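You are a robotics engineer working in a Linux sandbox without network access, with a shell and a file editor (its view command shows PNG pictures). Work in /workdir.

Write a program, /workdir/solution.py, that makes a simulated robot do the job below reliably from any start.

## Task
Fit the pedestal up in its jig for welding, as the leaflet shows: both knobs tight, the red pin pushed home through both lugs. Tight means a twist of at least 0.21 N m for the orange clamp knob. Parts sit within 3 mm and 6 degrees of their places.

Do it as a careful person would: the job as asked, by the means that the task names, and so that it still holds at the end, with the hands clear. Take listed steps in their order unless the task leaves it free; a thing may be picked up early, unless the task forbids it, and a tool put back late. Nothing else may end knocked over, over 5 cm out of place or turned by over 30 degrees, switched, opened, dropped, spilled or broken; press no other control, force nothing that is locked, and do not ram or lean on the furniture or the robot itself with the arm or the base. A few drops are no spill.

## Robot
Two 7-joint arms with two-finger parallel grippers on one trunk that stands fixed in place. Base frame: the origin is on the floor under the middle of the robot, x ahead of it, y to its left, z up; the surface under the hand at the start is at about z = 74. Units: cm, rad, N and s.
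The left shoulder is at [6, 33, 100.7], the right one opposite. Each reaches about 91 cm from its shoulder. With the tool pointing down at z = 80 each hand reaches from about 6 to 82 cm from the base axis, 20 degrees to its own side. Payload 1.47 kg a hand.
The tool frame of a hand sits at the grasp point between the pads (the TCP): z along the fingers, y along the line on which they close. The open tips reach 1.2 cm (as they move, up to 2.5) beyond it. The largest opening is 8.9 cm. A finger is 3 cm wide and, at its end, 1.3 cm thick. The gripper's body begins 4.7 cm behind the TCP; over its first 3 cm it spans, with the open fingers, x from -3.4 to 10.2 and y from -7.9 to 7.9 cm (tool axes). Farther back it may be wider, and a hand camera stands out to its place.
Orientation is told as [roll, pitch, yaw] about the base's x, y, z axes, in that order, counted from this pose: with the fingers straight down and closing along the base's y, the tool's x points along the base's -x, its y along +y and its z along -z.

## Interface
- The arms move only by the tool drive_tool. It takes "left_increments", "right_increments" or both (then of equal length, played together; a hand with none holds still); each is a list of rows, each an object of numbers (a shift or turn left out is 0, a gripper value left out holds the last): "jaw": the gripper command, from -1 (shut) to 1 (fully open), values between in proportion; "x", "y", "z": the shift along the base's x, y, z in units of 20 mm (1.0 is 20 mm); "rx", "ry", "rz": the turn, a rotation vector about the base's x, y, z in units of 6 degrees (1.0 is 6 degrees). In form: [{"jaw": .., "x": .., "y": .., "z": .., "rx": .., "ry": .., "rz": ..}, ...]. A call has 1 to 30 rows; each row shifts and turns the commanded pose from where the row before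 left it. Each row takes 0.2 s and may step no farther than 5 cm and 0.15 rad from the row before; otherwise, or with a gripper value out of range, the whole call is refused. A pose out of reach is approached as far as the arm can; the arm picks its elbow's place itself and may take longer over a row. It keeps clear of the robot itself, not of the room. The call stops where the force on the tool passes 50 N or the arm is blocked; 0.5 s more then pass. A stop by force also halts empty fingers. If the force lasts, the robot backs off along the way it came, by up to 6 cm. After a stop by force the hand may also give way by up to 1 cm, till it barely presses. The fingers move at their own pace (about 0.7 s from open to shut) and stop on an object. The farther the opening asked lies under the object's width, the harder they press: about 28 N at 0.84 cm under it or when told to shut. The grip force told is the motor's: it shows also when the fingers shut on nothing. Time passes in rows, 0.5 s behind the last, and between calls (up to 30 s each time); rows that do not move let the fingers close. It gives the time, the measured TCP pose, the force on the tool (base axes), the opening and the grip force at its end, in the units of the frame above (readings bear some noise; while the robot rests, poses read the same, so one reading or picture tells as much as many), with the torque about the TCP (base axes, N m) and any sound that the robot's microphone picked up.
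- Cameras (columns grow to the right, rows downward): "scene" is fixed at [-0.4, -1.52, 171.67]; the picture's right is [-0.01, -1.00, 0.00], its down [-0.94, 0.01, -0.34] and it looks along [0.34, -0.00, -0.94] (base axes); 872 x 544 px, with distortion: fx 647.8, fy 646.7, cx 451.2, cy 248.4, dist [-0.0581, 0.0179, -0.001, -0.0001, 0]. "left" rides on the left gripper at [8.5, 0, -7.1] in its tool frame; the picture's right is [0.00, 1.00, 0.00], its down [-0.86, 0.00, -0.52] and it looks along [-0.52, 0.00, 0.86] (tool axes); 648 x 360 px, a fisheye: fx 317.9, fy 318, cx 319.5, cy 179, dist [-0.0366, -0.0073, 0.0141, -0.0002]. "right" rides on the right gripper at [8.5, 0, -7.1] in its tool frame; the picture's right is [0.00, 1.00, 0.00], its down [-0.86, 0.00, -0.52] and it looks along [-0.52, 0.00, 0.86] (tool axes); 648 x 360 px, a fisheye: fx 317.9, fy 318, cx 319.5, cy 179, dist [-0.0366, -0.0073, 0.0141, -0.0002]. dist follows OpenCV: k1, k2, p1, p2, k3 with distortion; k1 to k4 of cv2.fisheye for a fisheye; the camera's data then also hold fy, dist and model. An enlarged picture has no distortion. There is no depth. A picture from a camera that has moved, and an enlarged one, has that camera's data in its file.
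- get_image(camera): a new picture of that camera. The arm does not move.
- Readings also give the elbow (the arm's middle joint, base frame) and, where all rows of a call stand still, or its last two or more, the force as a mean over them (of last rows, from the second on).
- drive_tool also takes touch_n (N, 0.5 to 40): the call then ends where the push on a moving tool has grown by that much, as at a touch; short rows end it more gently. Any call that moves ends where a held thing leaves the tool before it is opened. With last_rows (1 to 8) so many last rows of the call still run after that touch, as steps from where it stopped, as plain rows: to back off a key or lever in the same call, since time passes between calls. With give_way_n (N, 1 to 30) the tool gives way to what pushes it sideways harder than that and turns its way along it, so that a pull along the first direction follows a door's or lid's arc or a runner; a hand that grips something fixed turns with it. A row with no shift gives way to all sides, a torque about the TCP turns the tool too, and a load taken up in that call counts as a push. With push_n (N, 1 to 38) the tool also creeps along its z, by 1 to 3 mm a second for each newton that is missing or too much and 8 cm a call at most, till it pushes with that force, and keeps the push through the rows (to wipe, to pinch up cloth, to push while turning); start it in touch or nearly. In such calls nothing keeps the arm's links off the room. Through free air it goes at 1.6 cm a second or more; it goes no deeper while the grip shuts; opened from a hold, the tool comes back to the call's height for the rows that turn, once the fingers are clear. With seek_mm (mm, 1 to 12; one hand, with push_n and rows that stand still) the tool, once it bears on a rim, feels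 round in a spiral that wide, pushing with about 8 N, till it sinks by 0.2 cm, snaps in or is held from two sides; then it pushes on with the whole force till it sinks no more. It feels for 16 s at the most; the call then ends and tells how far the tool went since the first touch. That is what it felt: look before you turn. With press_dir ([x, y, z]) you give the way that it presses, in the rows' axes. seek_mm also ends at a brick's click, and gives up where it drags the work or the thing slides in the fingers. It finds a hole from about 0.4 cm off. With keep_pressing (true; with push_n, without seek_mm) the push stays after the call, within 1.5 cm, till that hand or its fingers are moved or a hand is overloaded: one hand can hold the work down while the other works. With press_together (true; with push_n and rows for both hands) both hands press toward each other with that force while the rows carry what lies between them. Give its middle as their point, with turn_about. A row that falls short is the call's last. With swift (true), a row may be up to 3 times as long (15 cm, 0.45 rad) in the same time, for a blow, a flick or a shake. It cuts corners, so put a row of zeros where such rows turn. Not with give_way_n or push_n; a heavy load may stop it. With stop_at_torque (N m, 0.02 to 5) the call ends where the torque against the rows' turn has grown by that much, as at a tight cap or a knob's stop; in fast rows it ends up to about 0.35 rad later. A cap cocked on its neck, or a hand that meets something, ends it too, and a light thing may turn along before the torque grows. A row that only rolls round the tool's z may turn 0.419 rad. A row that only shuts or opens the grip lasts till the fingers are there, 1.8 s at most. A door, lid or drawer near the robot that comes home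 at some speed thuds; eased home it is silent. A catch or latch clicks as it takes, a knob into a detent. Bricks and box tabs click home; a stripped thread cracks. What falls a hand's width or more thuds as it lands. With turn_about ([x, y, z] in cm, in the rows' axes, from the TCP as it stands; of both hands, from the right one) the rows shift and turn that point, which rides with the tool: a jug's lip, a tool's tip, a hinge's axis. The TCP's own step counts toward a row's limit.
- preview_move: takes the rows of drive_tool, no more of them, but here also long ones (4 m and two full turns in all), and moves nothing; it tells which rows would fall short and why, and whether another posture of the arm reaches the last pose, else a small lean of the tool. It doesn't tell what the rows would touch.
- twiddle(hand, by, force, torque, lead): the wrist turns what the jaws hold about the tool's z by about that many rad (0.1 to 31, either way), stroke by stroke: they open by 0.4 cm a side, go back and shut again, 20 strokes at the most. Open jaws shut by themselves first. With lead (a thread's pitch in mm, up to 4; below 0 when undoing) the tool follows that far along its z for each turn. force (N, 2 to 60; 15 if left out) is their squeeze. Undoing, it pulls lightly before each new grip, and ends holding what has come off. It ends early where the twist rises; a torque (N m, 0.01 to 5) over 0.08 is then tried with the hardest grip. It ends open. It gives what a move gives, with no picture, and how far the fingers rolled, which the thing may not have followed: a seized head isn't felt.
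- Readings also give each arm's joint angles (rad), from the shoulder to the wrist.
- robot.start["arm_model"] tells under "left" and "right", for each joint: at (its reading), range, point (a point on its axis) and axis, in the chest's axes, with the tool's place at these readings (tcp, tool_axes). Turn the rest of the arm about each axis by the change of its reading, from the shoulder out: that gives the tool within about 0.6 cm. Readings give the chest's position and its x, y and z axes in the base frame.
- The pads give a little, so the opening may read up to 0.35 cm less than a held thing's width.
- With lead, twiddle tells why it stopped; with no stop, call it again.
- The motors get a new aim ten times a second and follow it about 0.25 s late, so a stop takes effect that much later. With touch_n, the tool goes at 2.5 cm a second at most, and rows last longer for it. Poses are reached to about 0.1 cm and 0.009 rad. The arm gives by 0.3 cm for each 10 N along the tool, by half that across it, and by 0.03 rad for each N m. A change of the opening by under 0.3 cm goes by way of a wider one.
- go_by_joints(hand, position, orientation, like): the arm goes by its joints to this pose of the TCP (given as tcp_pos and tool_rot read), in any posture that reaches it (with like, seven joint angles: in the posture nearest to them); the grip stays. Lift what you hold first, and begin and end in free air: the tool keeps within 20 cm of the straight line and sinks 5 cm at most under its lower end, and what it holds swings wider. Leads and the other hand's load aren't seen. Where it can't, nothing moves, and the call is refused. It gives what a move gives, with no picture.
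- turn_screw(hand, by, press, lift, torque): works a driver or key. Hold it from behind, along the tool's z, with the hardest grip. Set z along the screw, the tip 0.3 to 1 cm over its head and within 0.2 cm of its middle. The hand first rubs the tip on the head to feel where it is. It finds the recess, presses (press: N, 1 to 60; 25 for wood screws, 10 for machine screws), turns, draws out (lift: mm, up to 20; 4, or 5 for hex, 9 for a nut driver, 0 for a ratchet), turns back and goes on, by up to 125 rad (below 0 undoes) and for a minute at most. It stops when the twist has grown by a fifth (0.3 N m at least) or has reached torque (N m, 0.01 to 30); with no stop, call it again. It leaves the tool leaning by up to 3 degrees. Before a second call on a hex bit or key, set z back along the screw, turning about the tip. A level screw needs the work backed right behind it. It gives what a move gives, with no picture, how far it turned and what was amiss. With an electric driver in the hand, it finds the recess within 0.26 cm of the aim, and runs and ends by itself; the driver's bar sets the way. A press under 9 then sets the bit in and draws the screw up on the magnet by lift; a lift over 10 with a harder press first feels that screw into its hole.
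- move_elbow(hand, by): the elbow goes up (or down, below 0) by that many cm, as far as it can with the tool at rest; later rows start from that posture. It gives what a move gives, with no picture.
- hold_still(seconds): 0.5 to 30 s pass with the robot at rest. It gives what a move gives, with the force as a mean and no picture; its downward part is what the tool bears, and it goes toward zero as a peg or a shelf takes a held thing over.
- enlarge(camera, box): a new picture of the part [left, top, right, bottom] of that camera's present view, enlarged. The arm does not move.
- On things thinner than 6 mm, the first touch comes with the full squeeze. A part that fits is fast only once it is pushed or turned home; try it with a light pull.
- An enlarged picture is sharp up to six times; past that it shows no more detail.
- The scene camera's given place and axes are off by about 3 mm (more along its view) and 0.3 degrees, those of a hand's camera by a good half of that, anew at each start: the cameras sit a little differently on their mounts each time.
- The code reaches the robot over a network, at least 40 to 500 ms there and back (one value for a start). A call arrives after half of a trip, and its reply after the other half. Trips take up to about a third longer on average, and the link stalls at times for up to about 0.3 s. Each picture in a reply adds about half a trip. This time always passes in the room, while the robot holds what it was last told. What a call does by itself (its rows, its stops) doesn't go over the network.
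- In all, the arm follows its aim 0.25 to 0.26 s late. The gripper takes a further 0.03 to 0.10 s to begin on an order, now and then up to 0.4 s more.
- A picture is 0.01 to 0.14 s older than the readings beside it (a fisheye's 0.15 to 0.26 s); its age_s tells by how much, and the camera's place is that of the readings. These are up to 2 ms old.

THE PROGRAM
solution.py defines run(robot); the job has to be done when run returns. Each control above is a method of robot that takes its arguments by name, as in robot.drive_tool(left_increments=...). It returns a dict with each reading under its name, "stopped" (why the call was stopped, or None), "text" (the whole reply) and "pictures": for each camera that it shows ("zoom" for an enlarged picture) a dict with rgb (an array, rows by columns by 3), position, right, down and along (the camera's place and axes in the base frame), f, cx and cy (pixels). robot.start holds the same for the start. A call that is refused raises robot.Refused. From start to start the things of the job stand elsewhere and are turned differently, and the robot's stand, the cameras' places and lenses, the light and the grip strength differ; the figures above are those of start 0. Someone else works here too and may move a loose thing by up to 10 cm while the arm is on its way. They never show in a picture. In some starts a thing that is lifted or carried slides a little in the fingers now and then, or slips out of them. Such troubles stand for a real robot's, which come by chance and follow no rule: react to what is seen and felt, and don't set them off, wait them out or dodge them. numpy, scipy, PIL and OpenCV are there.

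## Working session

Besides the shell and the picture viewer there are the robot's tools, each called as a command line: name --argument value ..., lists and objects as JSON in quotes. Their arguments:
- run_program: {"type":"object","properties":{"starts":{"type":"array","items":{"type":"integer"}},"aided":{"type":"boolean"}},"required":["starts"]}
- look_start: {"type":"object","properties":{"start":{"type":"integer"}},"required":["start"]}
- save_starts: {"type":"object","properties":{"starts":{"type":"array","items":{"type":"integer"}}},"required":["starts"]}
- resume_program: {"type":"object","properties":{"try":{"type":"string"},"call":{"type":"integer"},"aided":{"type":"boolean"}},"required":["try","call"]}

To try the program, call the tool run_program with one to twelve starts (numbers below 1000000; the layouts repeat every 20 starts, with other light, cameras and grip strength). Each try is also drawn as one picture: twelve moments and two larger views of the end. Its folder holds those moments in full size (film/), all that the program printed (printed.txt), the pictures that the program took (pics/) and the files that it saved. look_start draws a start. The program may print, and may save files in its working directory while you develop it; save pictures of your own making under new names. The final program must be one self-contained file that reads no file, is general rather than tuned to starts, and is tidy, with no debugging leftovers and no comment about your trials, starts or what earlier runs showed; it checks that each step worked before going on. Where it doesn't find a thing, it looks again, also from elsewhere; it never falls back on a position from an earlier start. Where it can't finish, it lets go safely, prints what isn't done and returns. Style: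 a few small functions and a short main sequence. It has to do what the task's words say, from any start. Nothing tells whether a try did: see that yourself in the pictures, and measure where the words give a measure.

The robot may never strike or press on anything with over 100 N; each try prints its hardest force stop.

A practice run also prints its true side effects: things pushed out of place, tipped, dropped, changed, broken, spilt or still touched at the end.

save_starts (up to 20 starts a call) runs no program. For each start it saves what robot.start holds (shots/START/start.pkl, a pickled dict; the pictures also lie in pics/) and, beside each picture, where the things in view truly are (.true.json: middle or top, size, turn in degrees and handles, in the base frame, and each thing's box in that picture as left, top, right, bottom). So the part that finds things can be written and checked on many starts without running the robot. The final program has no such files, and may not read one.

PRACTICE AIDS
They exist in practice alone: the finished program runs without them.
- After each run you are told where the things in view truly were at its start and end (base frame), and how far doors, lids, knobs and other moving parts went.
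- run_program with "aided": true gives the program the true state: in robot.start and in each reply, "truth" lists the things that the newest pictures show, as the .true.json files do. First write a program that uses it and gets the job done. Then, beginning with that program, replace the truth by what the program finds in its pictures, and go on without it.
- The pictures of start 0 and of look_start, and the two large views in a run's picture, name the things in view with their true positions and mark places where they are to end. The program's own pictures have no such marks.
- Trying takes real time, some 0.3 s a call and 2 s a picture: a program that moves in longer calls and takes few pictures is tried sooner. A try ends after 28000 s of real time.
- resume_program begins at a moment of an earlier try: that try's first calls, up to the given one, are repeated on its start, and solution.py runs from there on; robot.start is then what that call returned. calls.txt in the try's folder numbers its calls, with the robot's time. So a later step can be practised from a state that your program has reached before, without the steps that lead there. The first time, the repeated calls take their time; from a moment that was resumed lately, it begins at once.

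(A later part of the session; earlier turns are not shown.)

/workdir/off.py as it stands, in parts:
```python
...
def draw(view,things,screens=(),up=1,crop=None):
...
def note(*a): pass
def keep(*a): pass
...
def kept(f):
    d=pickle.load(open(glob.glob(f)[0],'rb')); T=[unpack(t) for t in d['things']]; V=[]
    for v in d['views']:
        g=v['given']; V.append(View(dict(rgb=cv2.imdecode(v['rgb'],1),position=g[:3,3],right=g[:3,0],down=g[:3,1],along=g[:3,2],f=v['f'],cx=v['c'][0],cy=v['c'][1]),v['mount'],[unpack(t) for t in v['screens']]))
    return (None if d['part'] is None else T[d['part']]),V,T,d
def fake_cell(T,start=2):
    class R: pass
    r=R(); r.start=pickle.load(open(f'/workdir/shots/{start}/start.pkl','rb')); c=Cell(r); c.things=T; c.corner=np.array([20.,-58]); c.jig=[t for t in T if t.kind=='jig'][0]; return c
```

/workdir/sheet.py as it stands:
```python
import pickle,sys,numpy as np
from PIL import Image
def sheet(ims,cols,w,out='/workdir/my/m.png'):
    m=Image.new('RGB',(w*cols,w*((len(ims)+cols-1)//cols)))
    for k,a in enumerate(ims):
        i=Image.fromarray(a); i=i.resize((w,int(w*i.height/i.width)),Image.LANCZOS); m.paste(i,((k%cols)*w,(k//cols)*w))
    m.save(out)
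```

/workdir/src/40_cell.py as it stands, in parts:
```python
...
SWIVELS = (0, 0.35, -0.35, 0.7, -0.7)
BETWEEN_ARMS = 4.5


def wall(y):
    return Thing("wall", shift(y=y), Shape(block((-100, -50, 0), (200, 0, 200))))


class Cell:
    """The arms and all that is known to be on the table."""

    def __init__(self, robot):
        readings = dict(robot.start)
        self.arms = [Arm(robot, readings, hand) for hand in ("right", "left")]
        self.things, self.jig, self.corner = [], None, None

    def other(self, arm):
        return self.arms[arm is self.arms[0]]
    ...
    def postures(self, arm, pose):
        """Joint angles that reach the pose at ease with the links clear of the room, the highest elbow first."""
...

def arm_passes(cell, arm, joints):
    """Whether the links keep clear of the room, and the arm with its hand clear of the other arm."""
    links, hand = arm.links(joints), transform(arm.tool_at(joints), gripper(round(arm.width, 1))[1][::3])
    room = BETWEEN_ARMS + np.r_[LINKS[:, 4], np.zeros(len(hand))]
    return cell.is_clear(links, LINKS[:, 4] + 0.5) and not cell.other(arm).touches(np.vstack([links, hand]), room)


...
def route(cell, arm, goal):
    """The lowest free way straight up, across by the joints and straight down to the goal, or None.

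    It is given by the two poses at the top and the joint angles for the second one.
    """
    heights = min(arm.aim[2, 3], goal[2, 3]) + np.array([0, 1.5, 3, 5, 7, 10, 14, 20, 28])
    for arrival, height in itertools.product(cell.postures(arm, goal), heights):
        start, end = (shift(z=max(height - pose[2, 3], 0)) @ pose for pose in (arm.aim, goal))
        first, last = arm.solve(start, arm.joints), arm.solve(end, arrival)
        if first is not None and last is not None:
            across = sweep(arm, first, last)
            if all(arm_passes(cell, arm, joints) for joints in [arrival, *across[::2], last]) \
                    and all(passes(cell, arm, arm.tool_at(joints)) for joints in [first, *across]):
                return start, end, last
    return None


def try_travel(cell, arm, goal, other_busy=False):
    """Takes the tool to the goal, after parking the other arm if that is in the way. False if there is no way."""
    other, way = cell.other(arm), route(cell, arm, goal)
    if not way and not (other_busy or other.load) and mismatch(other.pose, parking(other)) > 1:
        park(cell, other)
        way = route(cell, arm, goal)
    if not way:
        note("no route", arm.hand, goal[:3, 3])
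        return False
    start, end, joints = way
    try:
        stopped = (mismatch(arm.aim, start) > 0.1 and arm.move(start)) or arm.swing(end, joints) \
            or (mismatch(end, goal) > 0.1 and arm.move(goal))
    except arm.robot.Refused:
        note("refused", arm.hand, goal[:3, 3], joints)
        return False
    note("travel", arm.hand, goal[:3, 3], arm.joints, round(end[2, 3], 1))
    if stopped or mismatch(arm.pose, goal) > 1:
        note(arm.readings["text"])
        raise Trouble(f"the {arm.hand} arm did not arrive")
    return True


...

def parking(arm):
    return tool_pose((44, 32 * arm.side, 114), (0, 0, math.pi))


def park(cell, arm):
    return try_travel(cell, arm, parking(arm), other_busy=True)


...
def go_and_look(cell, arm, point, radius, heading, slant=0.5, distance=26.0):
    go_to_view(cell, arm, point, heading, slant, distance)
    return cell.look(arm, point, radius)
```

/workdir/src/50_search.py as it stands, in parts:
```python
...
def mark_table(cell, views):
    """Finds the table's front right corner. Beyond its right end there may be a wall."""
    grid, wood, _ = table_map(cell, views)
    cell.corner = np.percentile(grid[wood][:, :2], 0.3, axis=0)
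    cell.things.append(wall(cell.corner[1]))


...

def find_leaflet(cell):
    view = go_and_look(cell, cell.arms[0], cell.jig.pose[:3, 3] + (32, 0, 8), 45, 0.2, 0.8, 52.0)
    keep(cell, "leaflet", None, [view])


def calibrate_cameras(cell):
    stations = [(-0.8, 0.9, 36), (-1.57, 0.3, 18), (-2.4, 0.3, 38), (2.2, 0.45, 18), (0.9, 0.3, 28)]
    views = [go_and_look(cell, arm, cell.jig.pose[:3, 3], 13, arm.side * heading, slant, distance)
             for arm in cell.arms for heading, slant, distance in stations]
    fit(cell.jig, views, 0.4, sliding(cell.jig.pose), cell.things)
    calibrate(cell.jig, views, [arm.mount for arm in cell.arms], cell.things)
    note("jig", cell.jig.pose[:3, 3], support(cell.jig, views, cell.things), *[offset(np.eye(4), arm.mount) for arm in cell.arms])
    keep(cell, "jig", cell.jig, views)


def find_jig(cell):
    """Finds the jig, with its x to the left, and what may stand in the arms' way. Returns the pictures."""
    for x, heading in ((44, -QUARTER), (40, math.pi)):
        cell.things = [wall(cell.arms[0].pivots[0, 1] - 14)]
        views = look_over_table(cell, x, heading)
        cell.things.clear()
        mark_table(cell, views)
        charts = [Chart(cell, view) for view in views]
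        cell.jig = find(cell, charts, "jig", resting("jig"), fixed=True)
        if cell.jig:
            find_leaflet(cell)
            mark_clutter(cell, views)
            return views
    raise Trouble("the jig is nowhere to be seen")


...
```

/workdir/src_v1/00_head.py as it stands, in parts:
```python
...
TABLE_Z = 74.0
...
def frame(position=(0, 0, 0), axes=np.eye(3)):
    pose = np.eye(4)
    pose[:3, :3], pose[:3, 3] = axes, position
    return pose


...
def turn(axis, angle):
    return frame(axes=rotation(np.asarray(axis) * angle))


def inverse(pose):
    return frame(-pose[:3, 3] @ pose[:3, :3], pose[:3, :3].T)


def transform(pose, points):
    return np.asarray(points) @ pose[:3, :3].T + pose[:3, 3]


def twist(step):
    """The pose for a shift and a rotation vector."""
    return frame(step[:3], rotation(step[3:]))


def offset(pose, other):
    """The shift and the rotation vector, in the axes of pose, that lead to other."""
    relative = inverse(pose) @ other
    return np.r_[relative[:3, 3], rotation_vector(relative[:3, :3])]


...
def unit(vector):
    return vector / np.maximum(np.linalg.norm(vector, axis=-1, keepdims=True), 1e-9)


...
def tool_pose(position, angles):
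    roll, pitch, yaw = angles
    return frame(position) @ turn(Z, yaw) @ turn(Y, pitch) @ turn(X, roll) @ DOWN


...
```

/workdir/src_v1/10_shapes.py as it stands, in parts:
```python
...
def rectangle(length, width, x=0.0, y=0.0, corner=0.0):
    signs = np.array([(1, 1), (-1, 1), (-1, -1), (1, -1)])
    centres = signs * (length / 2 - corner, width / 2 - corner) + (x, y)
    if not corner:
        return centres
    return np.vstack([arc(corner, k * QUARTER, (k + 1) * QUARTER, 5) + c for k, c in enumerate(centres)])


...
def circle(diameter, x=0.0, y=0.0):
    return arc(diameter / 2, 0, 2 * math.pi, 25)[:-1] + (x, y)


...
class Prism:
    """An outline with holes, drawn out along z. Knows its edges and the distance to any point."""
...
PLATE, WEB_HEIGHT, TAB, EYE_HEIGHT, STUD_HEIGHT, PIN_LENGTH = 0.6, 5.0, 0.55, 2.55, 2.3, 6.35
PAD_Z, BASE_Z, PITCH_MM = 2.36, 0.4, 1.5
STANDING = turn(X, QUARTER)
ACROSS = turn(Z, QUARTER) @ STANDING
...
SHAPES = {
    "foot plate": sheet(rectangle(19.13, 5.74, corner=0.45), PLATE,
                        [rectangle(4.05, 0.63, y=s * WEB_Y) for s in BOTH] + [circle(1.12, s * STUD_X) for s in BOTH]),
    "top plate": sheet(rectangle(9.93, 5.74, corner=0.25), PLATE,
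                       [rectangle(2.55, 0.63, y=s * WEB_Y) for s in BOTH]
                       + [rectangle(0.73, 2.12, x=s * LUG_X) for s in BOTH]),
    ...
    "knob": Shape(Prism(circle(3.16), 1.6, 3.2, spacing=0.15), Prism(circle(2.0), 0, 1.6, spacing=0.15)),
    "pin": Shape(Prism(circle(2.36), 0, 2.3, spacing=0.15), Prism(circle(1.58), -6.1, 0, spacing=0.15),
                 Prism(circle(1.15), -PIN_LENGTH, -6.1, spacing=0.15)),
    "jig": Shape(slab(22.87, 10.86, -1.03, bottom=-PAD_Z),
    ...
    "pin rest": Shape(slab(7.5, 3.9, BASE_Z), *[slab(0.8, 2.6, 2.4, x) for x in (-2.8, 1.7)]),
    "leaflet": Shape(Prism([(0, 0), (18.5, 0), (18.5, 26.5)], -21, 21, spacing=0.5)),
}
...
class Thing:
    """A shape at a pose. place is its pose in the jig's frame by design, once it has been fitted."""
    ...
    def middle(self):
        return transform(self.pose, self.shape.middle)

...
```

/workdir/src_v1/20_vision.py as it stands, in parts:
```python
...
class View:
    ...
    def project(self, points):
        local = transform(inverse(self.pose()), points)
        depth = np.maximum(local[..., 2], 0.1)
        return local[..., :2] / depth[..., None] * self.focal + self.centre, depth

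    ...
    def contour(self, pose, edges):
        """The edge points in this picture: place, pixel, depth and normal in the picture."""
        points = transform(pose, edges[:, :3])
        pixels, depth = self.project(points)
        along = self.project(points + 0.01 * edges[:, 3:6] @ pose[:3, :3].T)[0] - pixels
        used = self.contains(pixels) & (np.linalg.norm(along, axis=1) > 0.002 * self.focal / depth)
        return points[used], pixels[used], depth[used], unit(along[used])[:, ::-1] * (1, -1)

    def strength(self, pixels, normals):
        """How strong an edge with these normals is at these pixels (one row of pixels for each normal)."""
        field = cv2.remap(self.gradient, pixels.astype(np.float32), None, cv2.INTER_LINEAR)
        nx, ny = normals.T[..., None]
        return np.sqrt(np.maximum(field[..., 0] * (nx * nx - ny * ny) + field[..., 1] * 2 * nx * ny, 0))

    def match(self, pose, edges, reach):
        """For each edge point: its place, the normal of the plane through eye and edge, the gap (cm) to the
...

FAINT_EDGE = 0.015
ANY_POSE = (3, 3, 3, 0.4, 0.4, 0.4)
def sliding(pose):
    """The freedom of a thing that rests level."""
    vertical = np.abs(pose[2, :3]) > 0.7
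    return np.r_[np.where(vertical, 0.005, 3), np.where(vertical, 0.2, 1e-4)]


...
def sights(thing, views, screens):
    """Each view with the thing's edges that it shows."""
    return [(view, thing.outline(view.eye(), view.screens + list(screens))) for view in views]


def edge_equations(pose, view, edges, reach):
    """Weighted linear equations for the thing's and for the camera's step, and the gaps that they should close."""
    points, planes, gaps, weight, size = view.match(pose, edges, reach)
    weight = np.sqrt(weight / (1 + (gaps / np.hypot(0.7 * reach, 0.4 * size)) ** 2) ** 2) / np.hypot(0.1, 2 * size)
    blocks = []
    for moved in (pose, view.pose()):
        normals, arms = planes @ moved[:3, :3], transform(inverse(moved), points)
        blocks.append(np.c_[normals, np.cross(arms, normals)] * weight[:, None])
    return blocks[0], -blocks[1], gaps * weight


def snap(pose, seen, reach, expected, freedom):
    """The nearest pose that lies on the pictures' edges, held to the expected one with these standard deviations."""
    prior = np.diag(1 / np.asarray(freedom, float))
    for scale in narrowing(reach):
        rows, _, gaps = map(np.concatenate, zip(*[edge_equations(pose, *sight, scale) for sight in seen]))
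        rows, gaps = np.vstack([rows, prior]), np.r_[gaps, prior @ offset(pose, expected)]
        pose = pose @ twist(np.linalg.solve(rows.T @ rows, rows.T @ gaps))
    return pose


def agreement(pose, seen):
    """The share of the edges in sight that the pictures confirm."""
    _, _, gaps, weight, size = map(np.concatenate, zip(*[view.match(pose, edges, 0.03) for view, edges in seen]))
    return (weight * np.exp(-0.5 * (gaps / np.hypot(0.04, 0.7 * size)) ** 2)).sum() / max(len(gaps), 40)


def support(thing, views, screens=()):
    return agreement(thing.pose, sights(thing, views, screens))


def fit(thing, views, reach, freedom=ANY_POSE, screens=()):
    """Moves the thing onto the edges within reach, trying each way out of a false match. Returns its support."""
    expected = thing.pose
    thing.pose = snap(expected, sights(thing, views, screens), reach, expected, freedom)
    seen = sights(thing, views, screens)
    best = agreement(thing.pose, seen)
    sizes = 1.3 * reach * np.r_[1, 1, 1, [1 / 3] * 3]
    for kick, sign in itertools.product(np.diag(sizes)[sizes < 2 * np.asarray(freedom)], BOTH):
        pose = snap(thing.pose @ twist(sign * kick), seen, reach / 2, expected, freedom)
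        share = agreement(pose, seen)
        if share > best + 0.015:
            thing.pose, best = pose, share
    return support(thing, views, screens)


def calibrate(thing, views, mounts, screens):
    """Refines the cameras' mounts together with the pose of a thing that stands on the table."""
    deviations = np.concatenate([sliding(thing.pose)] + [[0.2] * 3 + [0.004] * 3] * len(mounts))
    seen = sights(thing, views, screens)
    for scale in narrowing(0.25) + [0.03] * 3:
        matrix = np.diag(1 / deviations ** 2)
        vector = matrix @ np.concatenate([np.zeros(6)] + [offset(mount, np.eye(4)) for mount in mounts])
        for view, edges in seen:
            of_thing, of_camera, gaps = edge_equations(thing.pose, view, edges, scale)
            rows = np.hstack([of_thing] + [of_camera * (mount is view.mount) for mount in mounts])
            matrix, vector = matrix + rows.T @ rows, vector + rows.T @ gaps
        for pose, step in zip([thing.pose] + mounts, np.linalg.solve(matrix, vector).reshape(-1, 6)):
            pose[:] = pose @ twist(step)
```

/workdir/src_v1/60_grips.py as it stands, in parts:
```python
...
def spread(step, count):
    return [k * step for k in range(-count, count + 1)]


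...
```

```bash
cd /workdir && python3 - <<'E'
p='/workdir/src/40_cell.py'; s=open(p).read()
s=s.replace("BETWEEN_ARMS = 4.5\n","")
s=s.replace('''        self.things, self.jig, self.corner = [], None, None''','''        self.things, self.jig = [], None
        self.corner = self.arms[0].pivots[0, :2] - (0, 14)''')
s=s.replace('''    """The arms and all that is known to be on the table."""''','''    """The arms and all that is known to be on the table. corner is the table's front right corner, once seen."""''')
s=s.replace("def arm_passes(cell, arm, joints):","def arm_passes(cell, arm, joints, apart=2.5):").replace("BETWEEN_ARMS + ","apart + ")
s=s.replace('''    for arrival, height in itertools.product(cell.postures(arm, goal), heights):''','''    arrivals = [joints for joints in cell.postures(arm, goal) if arm_passes(cell, arm, joints, 4.5)]
    for arrival, height in itertools.product(arrivals, heights):''')
s=s.replace("[arrival, *across[::2], last]","across[::-2]")
s=s.replace("parking(other)","parking(cell, other)").replace("parking(arm), other","parking(cell, arm), other")
s=s.replace('''def parking(arm):
    return tool_pose((44, 32 * arm.side, 114), (0, 0, math.pi))''','''def parking(cell, arm):
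    return tool_pose((42, 38 if arm.hand == "left" else cell.corner[1] + 14, 114), (0, 0, math.pi))''')
open(p,'w').write(s)
p='/workdir/src/50_search.py'; s=open(p).read()
s=s.replace("wall(cell.arms[0].pivots[0, 1] - 14)","wall(cell.corner[1])")
a=s.index('def find_leaflet'); b=s.index('def calibrate_cameras')
s=s[:a]+'''def find_leaflet(cell):
    """The leaflet is a sloping sheet behind the jig that is brighter than what lies round it."""
    behind = cell.jig.pose[:3, 3] * (1, 1, 0) + (25, 0, TABLE_Z)
    view = go_and_look(cell, cell.arms[0], behind + (7, 0, 10), 45, 0.2, 0.8, 52.0)
    brightness = np.log(cv2.blur(view.rgb[..., 2].astype(np.float32), (5, 5)) + 30)
    corners, slope = rectangle(32.3, 42), unit(SHAPES["leaflet"].high * (1, 1, 0))
    rim = np.linspace(corners, np.roll(corners, 1, 0), 14)[1:-1].reshape(-1, 2)
    outward = np.sign(rim) * np.isclose(np.abs(rim), corners[0])
    pairs = [(rim + side * outward + (corners[0, 0], 0)) @ [slope, Z] for side in (-0.7, 0.7)]
    places = behind + np.array(list(itertools.product(spread(0.75, 20), spread(0.75, 28), [0])))
    matches = []
    for pose in (turn(Z, heading) @ STANDING for heading in spread(0.03, 13)):
        pixels = [view.project(places[:, None] + transform(pose, points))[0].astype(np.float32) for points in pairs]
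        inner, outer = (cv2.remap(brightness, each, None, cv2.INTER_LINEAR, borderMode=cv2.BORDER_REPLICATE) for each in pixels)
        scores = np.clip(inner - outer, -0.2, 0.2).mean(1)
        matches.append((scores.max(), frame(places[scores.argmax()]) @ pose))
    leaflet = Thing("leaflet", max(matches, key=lambda match: match[0])[1])
    seen = fit(leaflet, [view], 0.6, sliding(leaflet.pose))
    cell.things.append(leaflet)
    note("leaflet", max(m[0] for m in matches), seen, leaflet.middle(), math.degrees(math.atan2(*leaflet.pose[1::-1, 0])) - 90)
    keep(cell, "leaflet", leaflet, [view])


'''+s[b:]
open(p,'w').write(s)
E
cat > t17.py <<'E'
import off,sys
from off import *
off.note=lambda *a: print('%.0f'%time.process_time(),*[round(float(x),2) if isinstance(x,(float,np.floating)) else x for x in a])
ims=[]
for f in sorted(glob.glob(f'runs/{sys.argv[1]}*/k*leaflet*')):
    p,V,T,d=kept(f); c=fake_cell(T); off.go_and_look=lambda *a:V[0]; print(f,end=' '); find_leaflet(c); ims.append(draw(V[0],[c.things[-1]]))
contact(ims,3,560)
E
python3 t17.py 021
```

```text
runs/021_start0/k002_leaflet_.pkl 1 leaflet 0.14 0.3 [65.209  4.845 87.25 ] -89.09
runs/021_start1/k002_leaflet_.pkl 2 leaflet 0.13 0.4 [ 76.451 -26.61   87.25 ] -82.82
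runs/021_start11/k002_leaflet_.pkl 3 leaflet 0.13 0.34 [ 75.093 -23.804  87.25 ] -97.3
runs/021_start3/k002_leaflet_.pkl 4 leaflet 0.13 0.41 [ 80.235 -15.186  87.25 ] -95.03
runs/021_start4/k002_leaflet_.pkl 5 leaflet 0.13 0.47 [ 82.926 -15.061  87.25 ] -96.84
runs/021_start8/k002_leaflet_.pkl 5 leaflet 0.13 0.36 [70.931 -4.063 87.25 ] -84.38
```

View /workdir/my/m.png

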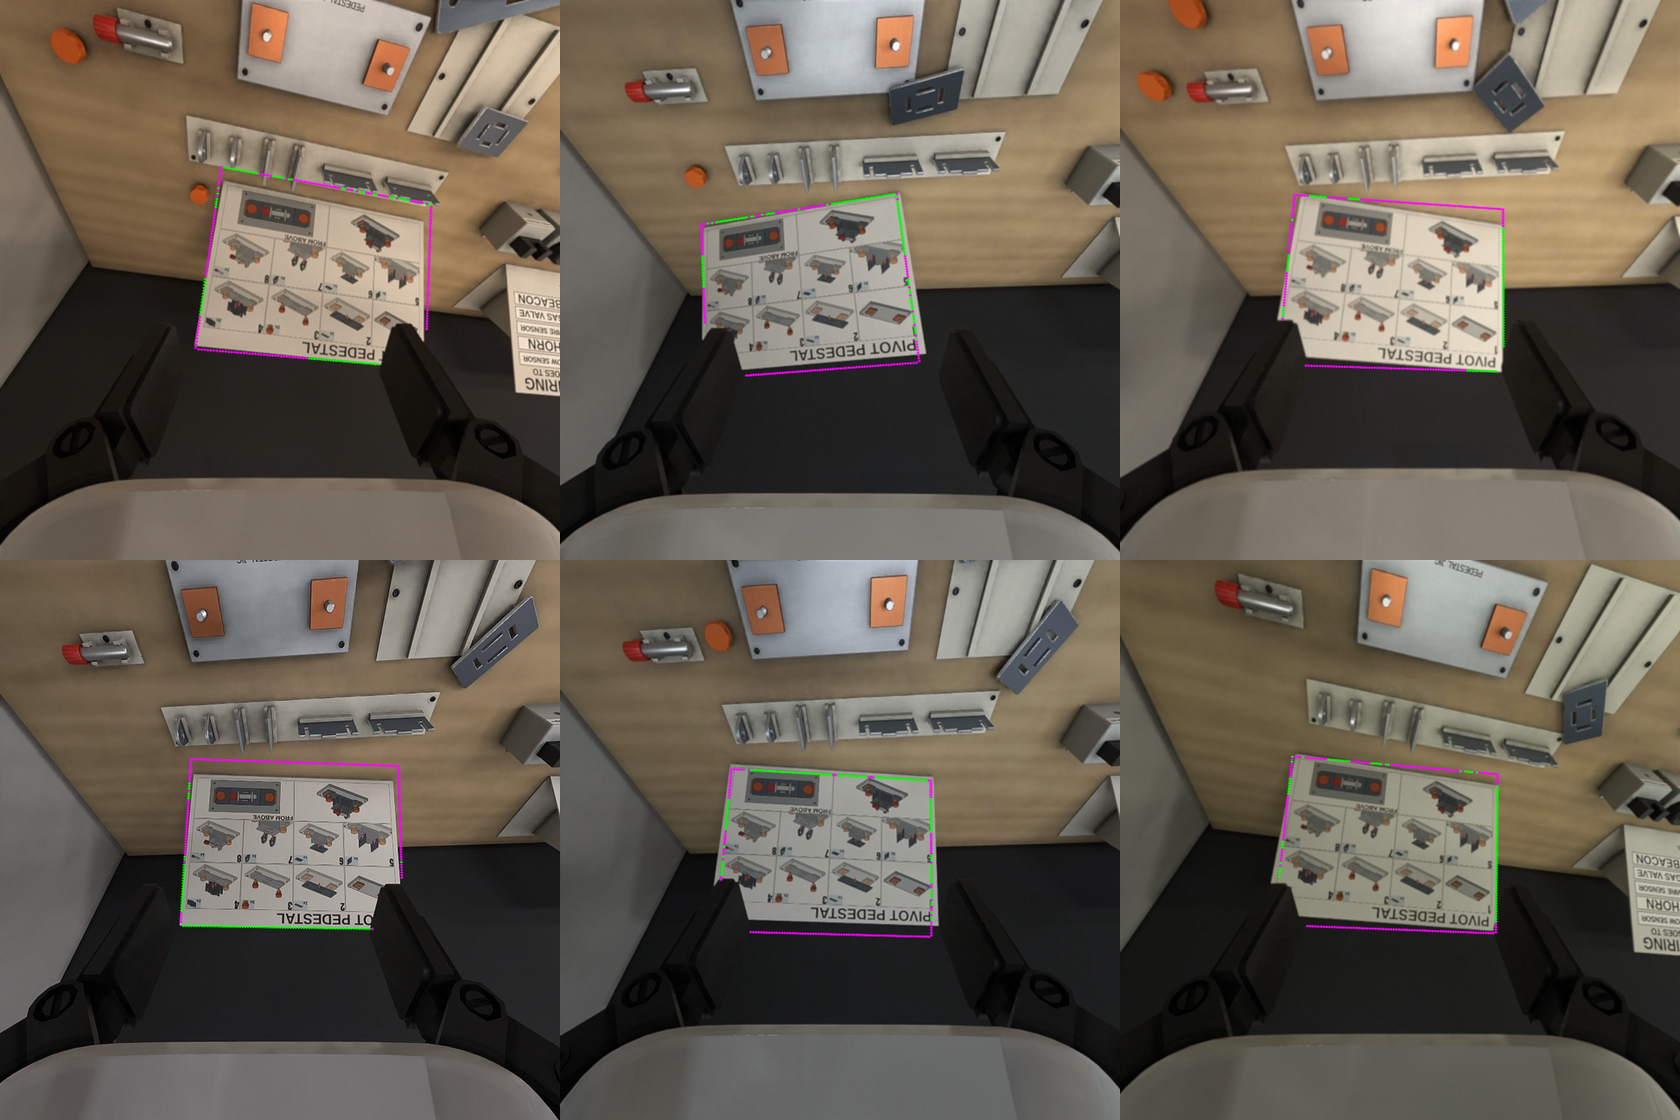

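```bash
cd /workdir && sed -i 's/Prism(\[(0, 0), (18.5, 0), (18.5, 26.5)\], -21, 21, spacing=0.5)/Prism([(0, 0), (19.3, 0), LEAFLET_TOP], -21, 21, spacing=0.5)/; s/^STANDING = turn(X, QUARTER)/LEAFLET_TOP = np.array([13.5, 26.5])\nSTANDING = turn(X, QUARTER)/' src/10_shapes.py && sed -i 's/corners, slope = rectangle(32.3, 42), unit(SHAPES\["leaflet"\].high \* (1, 1, 0))/corners, slope = rectangle(np.linalg.norm(LEAFLET_TOP), 42), unit(np.r_[LEAFLET_TOP, 0])/' src/50_search.py && python3 t17.py 021
```

```text
runs/021_start0/k002_leaflet_.pkl 1 leaflet 0.18 0.68 [68.94   5.012 87.25 ] -91.17
runs/021_start1/k002_leaflet_.pkl 2 leaflet 0.18 0.76 [ 77.088 -25.722  87.25 ] -81.52
runs/021_start11/k002_leaflet_.pkl 3 leaflet 0.19 0.66 [ 77.285 -23.7    87.25 ] -103.03
runs/021_start3/k002_leaflet_.pkl 3 leaflet 0.18 0.62 [ 84.269 -15.598  87.25 ] -95.2
runs/021_start4/k002_leaflet_.pkl 4 leaflet 0.19 0.56 [ 82.982 -14.953  87.25 ] -97.55
runs/021_start8/k002_leaflet_.pkl 5 leaflet 0.19 0.62 [73.505 -4.065 87.25 ] -88.8
```

View /workdir/my/m.png

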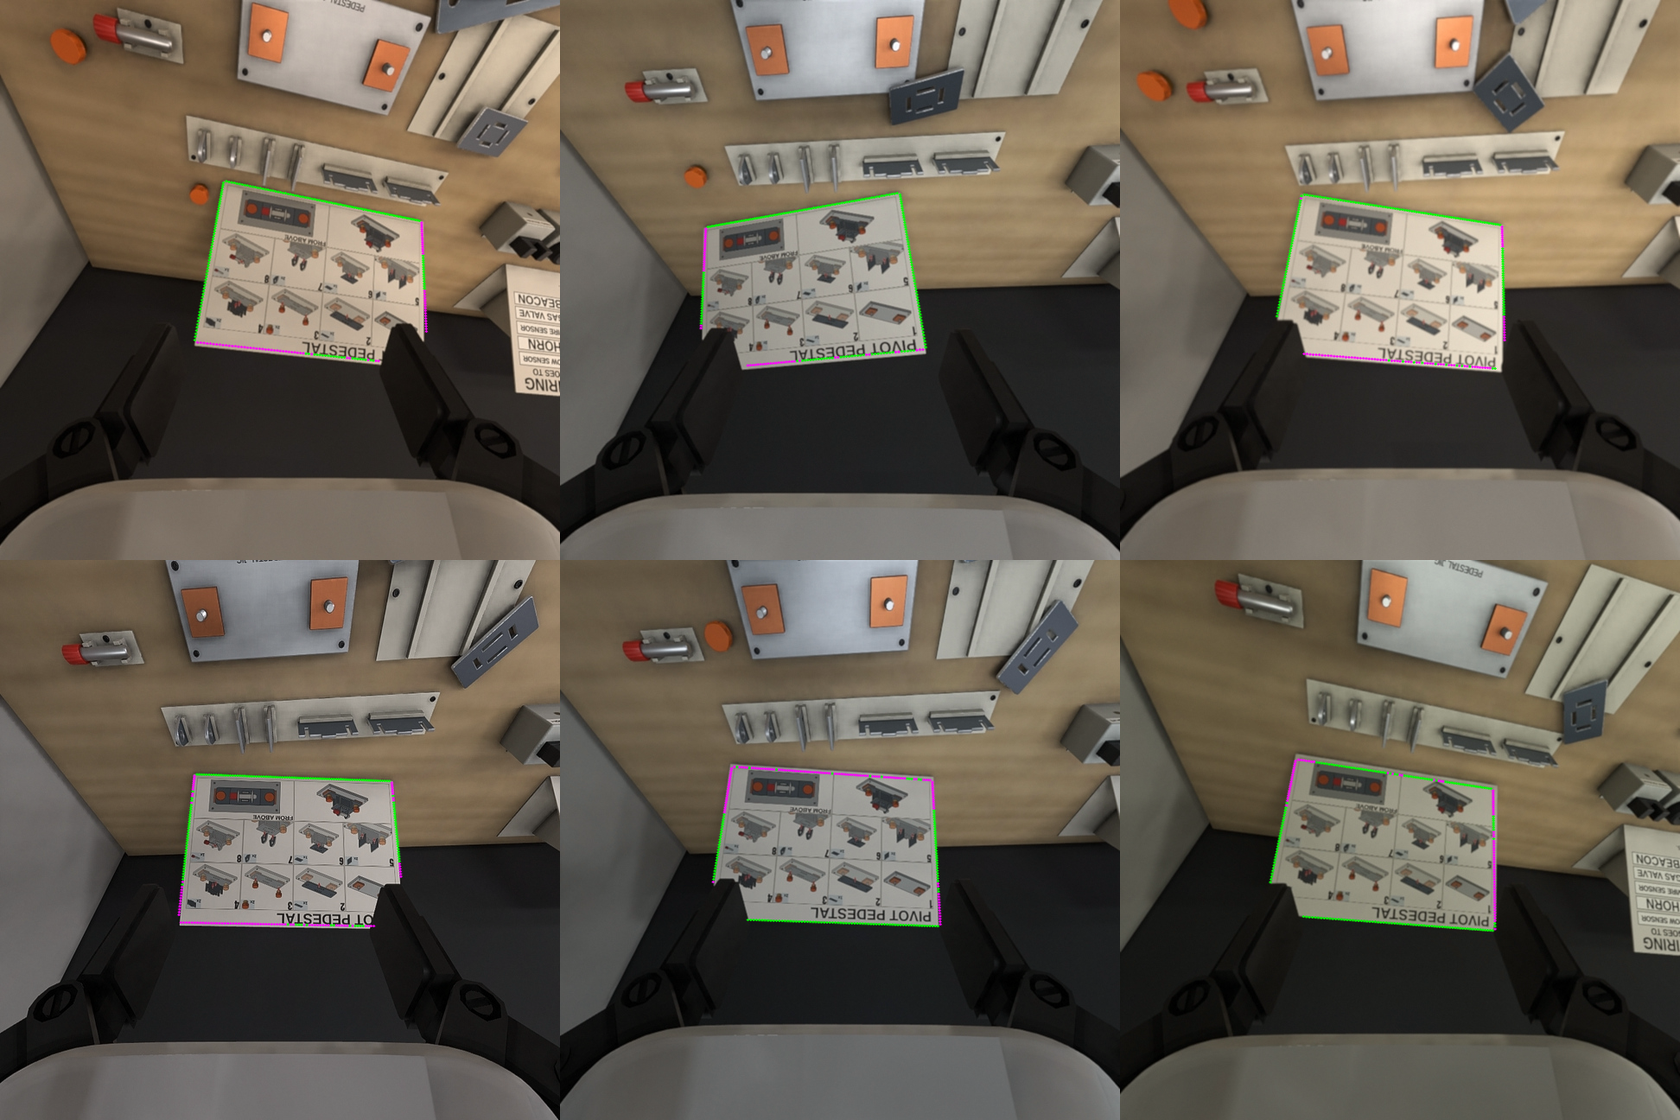

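```bash
cd /workdir && python3 - <<'E'
p='/workdir/src/50_search.py'; s=open(p).read()
s=s.replace('''    leaflet = Thing("leaflet", max(matches, key=lambda match: match[0])[1])
    seen = fit(leaflet, [view], 0.6, sliding(leaflet.pose))
    cell.things.append(leaflet)
''','''    leaflet = Thing("leaflet", max(matches, key=lambda match: match[0])[1])
    cell.things.append(leaflet)
''').replace("max(m[0] for m in matches), seen,","max(m[0] for m in matches),").replace("for side in (-0.7, 0.7)","for side in (-0.5, 0.5)").replace("(5, 5)) + 30","(3, 3)) + 30").replace("spread(0.75, 20), spread(0.75, 28)","spread(0.5, 30), spread(0.5, 40)").replace("spread(0.03, 13)","spread(0.025, 16)")
open(p,'w').write(s)
E
for d in 14.0 14.6 15.2; do sed -i "s/^LEAFLET_TOP = .*/LEAFLET_TOP = np.array([$d, 26.5])/" src/10_shapes.py; python3 t17.py 021 | cut -c6-16,37-; echo; done
```

```text
021_start0/leaflet 0.18 [68.726  5.134 87.25 ] -91.43
021_start1/leaflet 0.18 [ 77.55  -25.855  87.25 ] -82.84
021_start11 leaflet 0.19 [ 77.497 -23.603  87.25 ] -102.89
021_start3/leaflet 0.18 [ 84.327 -15.71   87.25 ] -97.16
021_start4/leaflet 0.19 [ 82.44  -14.691  87.25 ] -98.59
021_start8/leaflet 0.19 [72.43  -3.918 87.25 ] -90.0

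021_start0/leaflet 0.19 [68.73   4.875 87.25 ] -90.0
021_start1/leaflet 0.18 [ 77.05  -25.855  87.25 ] -82.84
021_start11 leaflet 0.19 [ 76.997 -23.603  87.25 ] -102.89
021_start3/leaflet 0.18 [ 84.354 -15.47   87.25 ] -95.73
021_start4/leaflet 0.19 [ 81.973 -14.452  87.25 ] -97.16
021_start8/ leaflet 0.19 [72.43  -3.918 87.25 ] -90.0

021_start0/leaflet 0.18 [68.726  5.134 87.25 ] -91.43
021_start1/leaflet 0.18 [ 77.05  -25.855  87.25 ] -82.84
021_start11 leaflet 0.19 [ 76.997 -23.603  87.25 ] -102.89
021_start3/leaflet 0.18 [ 84.354 -15.47   87.25 ] -95.73
021_start4/ leaflet 0.19 [ 82.44  -14.691  87.25 ] -98.59
021_start8/ leaflet 0.19 [71.927 -3.677 87.25 ] -88.57
```

```bash
cd /workdir && sed -i "s/^LEAFLET_TOP = .*/LEAFLET_TOP = np.array([14.8, 26.5])/" src/10_shapes.py && python3 - <<'E'
p='/workdir/src/10_shapes.py'; s=open(p).read()
s=s.replace('''Prism(circle(1.58), -6.1, 0, spacing=0.15),
                 Prism(circle(1.15), -PIN_LENGTH, -6.1, spacing=0.15)),''','''Prism(circle(1.58), 0.2 - PIN_LENGTH, 0, spacing=0.15)),''')
open(p,'w').write(s)
p='/workdir/src/20_vision.py'; s=open(p).read()
a=s.index('def calibrate(')
s=s[:a]+'''def measure(thing, views, scatter, freedom=ANY_POSE, screens=()):
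    """Like fit, but from many starts that are scattered about the thing's pose with these standard deviations."""
    random, expected = np.random.default_rng(0), thing.pose
    seen, middle = sights(thing, views, screens), frame(thing.shape.middle)
    kicks = [np.zeros(6), *(random.normal(size=(STARTS, 6)) * scatter * np.linspace(0.3, 1.3, STARTS)[:, None])]
    poses = [snap(expected @ middle @ twist(kick) @ inverse(middle), seen, REACH, expected, freedom) for kick in kicks]
    thing.pose = max(poses, key=lambda pose: agreement(pose, seen))
    return fit(thing, views, 0.25, freedom, screens)


STARTS, REACH = 40, 0.3


'''+s[a:]
open(p,'w').write(s)
E
cat > t18.py <<'E'
import off,sys
from off import *
rng=np.random.default_rng(1)
fs=sorted(glob.glob('runs/019_start5/k*_loc*')+glob.glob('runs/016*/k*_loc*')+glob.glob('runs/019_start0/k*_loc*'))
def err(a,b,k):
    o=offset(a,b)
    if k in('pin','knob'): o[5]=0
    return np.linalg.norm(o*(1,1,1,4,4,4))
tot=np.zeros(3); T0=np.zeros(3); n=0
for f in fs[::2]+glob.glob('runs/019_start5/k*_loc_pin*'):
    p,V,T,d=kept(f); s0=support(p,V,T); p0=p.pose; s1=measure(p,V,np.r_[.2,.2,.2,.08,.08,.08],screens=T); ref=p.pose; ok=np.zeros(3)
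    for i in range(3):
        st=ref@twist(rng.normal(size=6)*(.3,.3,.3,.09,.09,.09))
        for m in range(3):
            p.pose=st; t=time.process_time(); off.STARTS,off.REACH=((0,0),(24,.3),(24,.18))[m]
            s=fit(p,V,.4,screens=T) if m==0 else measure(p,V,np.r_[.3,.3,.3,.1,.1,.1],screens=T)
            ok[m]+=err(ref,p.pose,p.kind)<.15; T0[m]+=time.process_time()-t
    off.STARTS,off.REACH=40,.3; tot+=ok; n+=3
    print(f[5:],'%.2f %.2f %.2f'%(s0,s1,err(p0,ref,p.kind)),ok,flush=True)
print(tot/n,T0/n)
E
timeout 570 python3 t18.py
```

```text
016_start2/k001_loc_top.pkl 0.79 0.85 0.07 [2. 3. 3.]
016_start2/k009_loc_lug.pkl 0.63 0.88 0.06 [0. 0. 0.]
019_start0/k004_loc_foot.pkl 0.68 0.78 0.07 [1. 2. 2.]
019_start0/k013_loc_knob.pkl 0.59 0.64 0.11 [0. 1. 1.]
019_start0/k028_loc_web.pkl 0.65 0.77 0.12 [1. 1. 1.]
019_start0/k046_loc_rib.pkl 0.67 0.67 0.01 [1. 0. 0.]
019_start0/k054_loc_top.pkl 0.84 0.84 0.01 [2. 2. 3.]
019_start5/k008_loc_knob.pkl 0.65 0.70 0.14 [1. 3. 1.]
019_start5/k017_loc_web.pkl 0.63 0.70 0.08 [1. 1. 0.]
019_start5/k026_loc_rib.pkl 0.67 0.70 0.06 [1. 1. 1.]
019_start5/k034_loc_top.pkl 0.74 0.80 0.04 [3. 2. 1.]
019_start5/k042_loc_lug.pkl 0.86 0.87 0.03 [1. 2. 2.]
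019_start5/k051_loc_lug.pkl 0.30 0.40 0.72 [0. 1. 0.]
019_start5/k057_loc_lug.pkl 0.47 0.54 0.38 [0. 0. 0.]
019_start5/k046_loc_pin.pkl 0.53 0.62 0.62 [3. 3. 1.]
[0.378 0.489 0.356] [0.766 2.294 1.919]
```

```bash
cd /workdir && cat > t18.py <<'E'
import off,sys
from off import *
rng=np.random.default_rng(1)
fs=['016_start2/k009','019_start0/k013','019_start0/k028','019_start0/k046','019_start5/k017','019_start5/k046','019_start0/k004']
def err(a,b,k):
    o=offset(a,b)
    if k in('pin','knob'): o[5]=0
    return o
for f in fs:
    p,V,T,d=kept('runs/'+f+'*'); off.STARTS,off.REACH=40,.3; s1=measure(p,V,np.r_[.2,.2,.2,.08,.08,.08],screens=T); ref=p.pose; print(f,p.kind,round(s1,2))
    for i in range(4):
        st=ref@twist(rng.normal(size=6)*(.3,.3,.3,.09,.09,.09)); o=[]
        for m in range(2):
            p.pose=st; off.STARTS,off.REACH=((0,0),(24,.3))[m]
            s=fit(p,V,.4,screens=T) if m==0 else measure(p,V,np.r_[.3,.3,.3,.1,.1,.1],screens=T)
            o+=['%.2f'%s,err(ref,p.pose,p.kind).round(2)]
        print('  ',*o)
E
timeout 570 python3 t18.py
```

```text
016_start2/k009 lug 0.88
   0.64 [ 0.11  0.43  0.28  0.   -0.01 -0.01] 0.88 [ 0. -0.  0. -0.  0.  0.]
   0.87 [ 0.02 -0.    0.01 -0.   -0.    0.01] 0.88 [ 0. -0.  0. -0. -0.  0.]
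   0.88 [ 0.  0. -0. -0. -0.  0.] 0.88 [ 0. -0.  0. -0. -0.  0.]
   0.46 [-0.14 -0.07  0.11 -0.04  0.21  0.08] 0.68 [-0.04 -0.44  0.23  0.02 -0.    0.04]
019_start0/k013 knob 0.64
   0.62 [ 0.17 -0.03  0.08  0.01 -0.06  0.  ] 0.62 [ 0.05  0.01  0.04 -0.   -0.02  0.  ]
   0.64 [-0.03 -0.01 -0.02 -0.    0.01  0.  ] 0.63 [ 0.12 -0.01  0.06  0.03 -0.05  0.  ]
   0.64 [ 0.07 -0.02 -0.01  0.04 -0.04  0.  ] 0.62 [ 0.17 -0.02  0.08  0.01 -0.06  0.  ]
   0.65 [ 0.07  0.04 -0.15  0.01  0.01  0.  ] 0.65 [ 0.01 -0.    0.   -0.   -0.    0.  ]
019_start0/k028 web 0.77
   0.65 [-0.14  0.19  0.25 -0.06  0.   -0.04] 0.77 [ 0.  0. -0.  0.  0.  0.]
   0.40 [-0.41 -0.17  0.35 -0.04 -0.08 -0.07] 0.57 [-0.28 -0.17  0.58 -0.08 -0.04 -0.05]
   0.43 [-0.08 -0.44  0.03 -0.07  0.03 -0.04] 0.51 [-0.09  0.12  0.81 -0.17 -0.01 -0.02]
   0.48 [-0.03  0.09 -0.42  0.03  0.07 -0.01] 0.64 [ 0.12  0.04 -0.32  0.06  0.01  0.02]
019_start0/k046 rib 0.67
   0.50 [ 0.    1.28  0.01 -0.   -0.   -0.  ] 0.68 [ 0.01  0.   -0.    0.   -0.    0.  ]
   0.46 [ 0.09  0.02  0.3  -0.01 -0.11  0.  ] 0.43 [ 0.12  0.6   0.23 -0.   -0.08  0.03]
   0.60 [ 0.01 -0.02  0.01 -0.    0.    0.  ] 0.67 [-0. -0.  0. -0. -0. -0.]
   0.60 [-0.02 -0.01  0.01 -0.    0.   -0.  ] 0.58 [-0.16  0.2  -0.08  0.03  0.02 -0.07]
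019_start5/k017 web 0.7
   0.45 [ 0.09  0.4  -0.42  0.05 -0.04  0.02] 0.51 [ 0.07 -0.2  -0.46  0.04 -0.04  0.01]
   0.38 [-0.51 -0.49  0.29  0.01 -0.08 -0.11] 0.59 [-0.12 -0.05  0.24 -0.05  0.01 -0.03]
   0.70 [ 0. -0. -0.  0. -0.  0.] 0.70 [ 0. -0.  0. -0.  0.  0.]
   0.50 [ 0.07 -0.05 -0.43  0.08 -0.04  0.02] 0.59 [-0.13 -0.32  0.2   0.   -0.01 -0.01]
019_start5/k046 pin 0.62
   0.57 [ 0.11 -0.03  0.03  0.01  0.03  0.  ] 0.46 [-0.09  0.02  0.05  0.02  0.12  0.  ]
   0.59 [ 0.01  0.01 -0.05 -0.    0.    0.  ] 0.62 [ 0.    0.    0.01  0.   -0.    0.  ]
   0.60 [-0.    0.01 -0.05 -0.   -0.    0.  ] 0.61 [ 0.01  0.01 -0.01 -0.    0.    0.  ]
   0.50 [-0.14 -0.16 -0.08  0.06 -0.05  0.  ] 0.60 [ 0.    0.01 -0.06 -0.    0.    0.  ]
019_start0/k004 foot plate 0.78
   0.52 [ 0.03  0.08  0.35  0.05  0.04 -0.02] 0.78 [ 0. -0. -0. -0.  0.  0.]
   0.34 [-0.03 -0.11 -0.25 -0.21  0.1   0.06] 0.53 [-0.04 -0.1  -0.46 -0.18  0.01  0.01]
   0.52 [ 0.   -0.02 -0.03 -0.02  0.05 -0.02] 0.72 [-0.01 -0.01 -0.06 -0.03 -0.   -0.  ]
   0.44 [ 0.4  -0.01 -0.01  0.    0.08 -0.02] 0.56 [ 0.01 -0.15  0.14 -0.01  0.04  0.04]
```

```bash
cd /workdir && python3 - <<'E'
p='/workdir/src/20_vision.py'; s=open(p).read()
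a=s.index('    def strength('); b=s.index('FAINT_EDGE = ')
s=s[:a]+'''    def planes(self, pixels, normals):
        """The normals of the planes through the eye and these edges of the picture."""
        return np.c_[normals, -((pixels - self.centre) * normals).sum(1) / self.focal] @ self.pose()[:3, :3].T

    def peaks(self, pixels, normals, steps):
        """Looks for edges at these steps along each normal: their weight and strength at all but the outer steps,
        and by what share of a step each is off."""
        places = pixels[:, None] + normals[:, None] * steps[..., None]
        field = cv2.remap(self.gradient, places.astype(np.float32), None, cv2.INTER_LINEAR)
        nx, ny = normals.T[..., None]
        strength = np.sqrt(np.maximum(field[..., 0] * (nx * nx - ny * ny) + field[..., 1] * 2 * nx * ny, 0))
        before, here, after = strength[:, :-2], strength[:, 1:-1], strength[:, 2:]
        weight = ((here > before) & (here >= after)) * here ** 2 / (here ** 2 + FAINT_EDGE ** 2)
        return weight, here, (after - before) / (2 * np.abs(2 * here - before - after) + 1e-9)

    def match(self, pose, edges, reach):
        """For each edge point: its place, the normal of the plane through eye and edge, the gap (cm) to the
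        likeliest edge in the picture, that edge's weight, and the size of a pixel there."""
        points, pixels, depth, normals = self.contour(pose, edges)
        if not len(points):
            return points, points, depth, depth, depth
        size = depth / self.focal
        spread = np.hypot(reach / size, 0.7)
        step = max(0.5, np.median(spread) / 25)
        steps = np.arange(-1, 1.001, 1 / math.ceil(2.5 * spread.max() / step)) * 2.5 * spread.max()
        weight, strength, off = self.peaks(pixels, normals, steps[None])
        likelihood = weight * strength ** 0.25 * np.exp(-0.5 * (steps[1:-1] / spread[:, None]) ** 2)
        best = np.arange(len(points)), np.argmax(likelihood, 1)
        gap = steps[1:-1][best[1]] + (steps[1] - steps[0]) * np.clip(off[best], -0.5, 0.5)
        return points, self.planes(pixels, normals), gap * size, weight[best], size


'''+s[b:]
a=s.index('def fit('); b=s.index('def calibrate(')
s=s[:a]+'''def swarm(thing, seen, scatter):
    """Likely poses of the thing: random steps from its pose are bred toward the pictures' edges, seen ever sharper."""
    pivot, gaps, levers, weights = thing.pose @ frame(thing.shape.middle), np.arange(-2.5, 2.51, 0.025), [], []
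    for view, edges in seen:
        points, pixels, depth, normals = view.contour(thing.pose, edges[::len(edges) * len(seen) // 250 + 1])
        if len(points):
            levers.append(leverage(pivot, points, view.planes(pixels, normals)) / 0.025)
            weights.append(view.peaks(pixels, normals, gaps * view.focal / depth[:, None])[0])
    if not levers:
        return [thing.pose]
    levers, weights = np.vstack(levers).astype(np.float32), np.vstack(weights).astype(np.float32)
    random, starts = np.random.default_rng(0), np.arange(len(weights)) * weights.shape[1]
    steps = random.normal(size=(TRIBES, SWARM, 6)) * scatter * 0.7 + random.normal(size=(TRIBES, 1, 6)) * scatter * 0.5
    for blur in np.geomspace(max(scatter[:3].max() / 3, 0.08), 0.04, ROUNDS):
        kernel = np.exp(-0.5 * (gaps[70:-70] / blur) ** 2)[None]
        blurred = np.minimum(cv2.filter2D(weights, -1, kernel), 1).ravel()
        cells = np.clip((steps.astype(np.float32) @ levers.T + len(gaps) / 2 - 0.5).astype(int), 0, len(gaps) - 3)
        ranks = np.argsort(-blurred[cells + starts].mean(-1))[:, :SWARM // 10]
        best = np.take_along_axis(steps, ranks[..., None], 1)
        mixes = random.normal(size=(TRIBES, SWARM, SWARM // 10)) / math.sqrt(SWARM // 10)
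        steps = np.tile(best, (1, 10, 1)) + MIX * mixes @ (best - best.mean(1, keepdims=True))
        steps[:, :SWARM // 10] = best
    return [pivot @ twist(step) @ frame(-thing.shape.middle) for step in best[:, 0]]


TRIBES, SWARM, ROUNDS, MIX = 6, 500, 14, 0.6


def fit(thing, views, reach, freedom=ANY_POSE, screens=()):
    """Moves the thing onto the edges that lie within about reach. Returns its support."""
    expected, sizes = thing.pose, (thing.shape.high - thing.shape.low) ** 2
    scatter = np.minimum(reach * np.r_[1, 1, 1, 2 / np.sqrt(sizes.sum() - sizes)], freedom)
    for share in (1, 0.6):
        seen = sights(thing, views, screens)
        poses = [snap(pose, seen, 0.07, expected, freedom) for pose in [thing.pose] + swarm(thing, seen, share * scatter)]
        thing.pose = max(poses, key=lambda pose: agreement(pose, seen))
    return support(thing, views, screens)


'''+s[b:]
a=s.index('def edge_equations('); b=s.index('def snap(')
s=s[:a]+'''def leverage(pose, points, planes):
    """How far a step of the pose moves each point across its plane."""
    normals = planes @ pose[:3, :3]
    return np.c_[normals, np.cross(transform(inverse(pose), points), normals)]


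def edge_equations(pose, view, edges, reach):
    """Weighted linear equations for the thing's and for the camera's step, and the gaps that they should close."""
    points, planes, gaps, weight, size = view.match(pose, edges, reach)
    weight = np.sqrt(weight / (1 + (gaps / np.hypot(0.7 * reach, 0.4 * size)) ** 2) ** 2) / np.hypot(0.1, 2 * size)
    of_thing, of_camera = (leverage(moved, points, planes) * weight[:, None] for moved in (pose, view.pose()))
    return of_thing, -of_camera, gaps * weight


'''+s[b:]
open(p,'w').write(s)
E
cat > t18.py <<'E'
import off,sys
from off import *
fs=['016_start2/k009','019_start0/k013','019_start0/k028','019_start0/k046','019_start5/k017','019_start5/k046','019_start0/k004','019_start0/k054','019_start5/k026']
def err(a,b,k):
    o=offset(a,b)
    if k in('pin','knob'): o[5]=0
    return o
P=eval(sys.argv[1]); tot=np.zeros(len(P)); T0=tot.copy(); rng=np.random.default_rng(1)
for f in fs:
    p,V,T,d=kept('runs/'+f+'*'); off.TRIBES,off.SWARM,off.ROUNDS,off.MIX=12,600,16,.6; s1=fit(p,V,.3,screens=T); ref=p.pose; S=np.zeros((len(P),6))
    for i in range(6):
        st=ref@twist(rng.normal(size=6)*(.3,.3,.3,.07,.07,.07))
        for m in range(len(P)):
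            p.pose=st; off.TRIBES,off.SWARM,off.ROUNDS,off.MIX,r=P[m]; t=time.process_time()
            S[m,i]=fit(p,V,r,screens=T); T0[m]+=time.process_time()-t
    tot+=(S>s1-.04).sum(1); print(f,p.kind,round(s1,2),*S.round(2),flush=True)
print(tot/54,T0/54)
E
timeout 570 python3 t18.py "[(6,500,14,.6,.4),(6,500,14,.9,.4),(6,500,14,.6,.6)]"
```

```text
016_start2/k009 lug 0.88 [0.88 0.88 0.88 0.88 0.88 0.88] [0.88 0.88 0.88 0.88 0.88 0.88] [0.88 0.88 0.88 0.88 0.88 0.88]
019_start0/k013 knob 0.64 [0.63 0.64 0.64 0.64 0.65 0.65] [0.65 0.64 0.64 0.61 0.64 0.65] [0.64 0.63 0.65 0.64 0.64 0.65]
019_start0/k028 web 0.77 [0.77 0.77 0.77 0.77 0.77 0.77] [0.77 0.78 0.77 0.77 0.77 0.77] [0.77 0.78 0.78 0.77 0.77 0.78]
019_start0/k046 rib 0.7 [0.62 0.6  0.64 0.62 0.62 0.62] [0.62 0.6  0.61 0.61 0.62 0.63] [0.62 0.62 0.71 0.62 0.62 0.68]
019_start5/k017 web 0.7 [0.69 0.7  0.7  0.69 0.7  0.7 ] [0.7 0.7 0.7 0.7 0.7 0.7] [0.7 0.7 0.7 0.7 0.7 0.7]
019_start5/k046 pin 0.62 [0.61 0.59 0.57 0.61 0.62 0.62] [0.62 0.62 0.56 0.62 0.62 0.59] [0.61 0.59 0.58 0.62 0.59 0.6 ]
019_start0/k004 foot plate 0.78 [0.78 0.78 0.79 0.78 0.78 0.79] [0.78 0.79 0.79 0.79 0.79 0.78] [0.78 0.78 0.79 0.78 0.78 0.79]
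019_start0/k054 top plate 0.84 [0.84 0.84 0.84 0.84 0.84 0.84] [0.84 0.84 0.83 0.84 0.84 0.84] [0.84 0.84 0.84 0.84 0.84 0.84]
019_start5/k026 rib 0.71 [0.49 0.57 0.71 0.7  0.71 0.7 ] [0.49 0.57 0.72 0.71 0.7  0.7 ] [0.63 0.57 0.72 0.72 0.7  0.71]
[0.833 0.833 0.87 ] [1.231 1.207 1.175]
```

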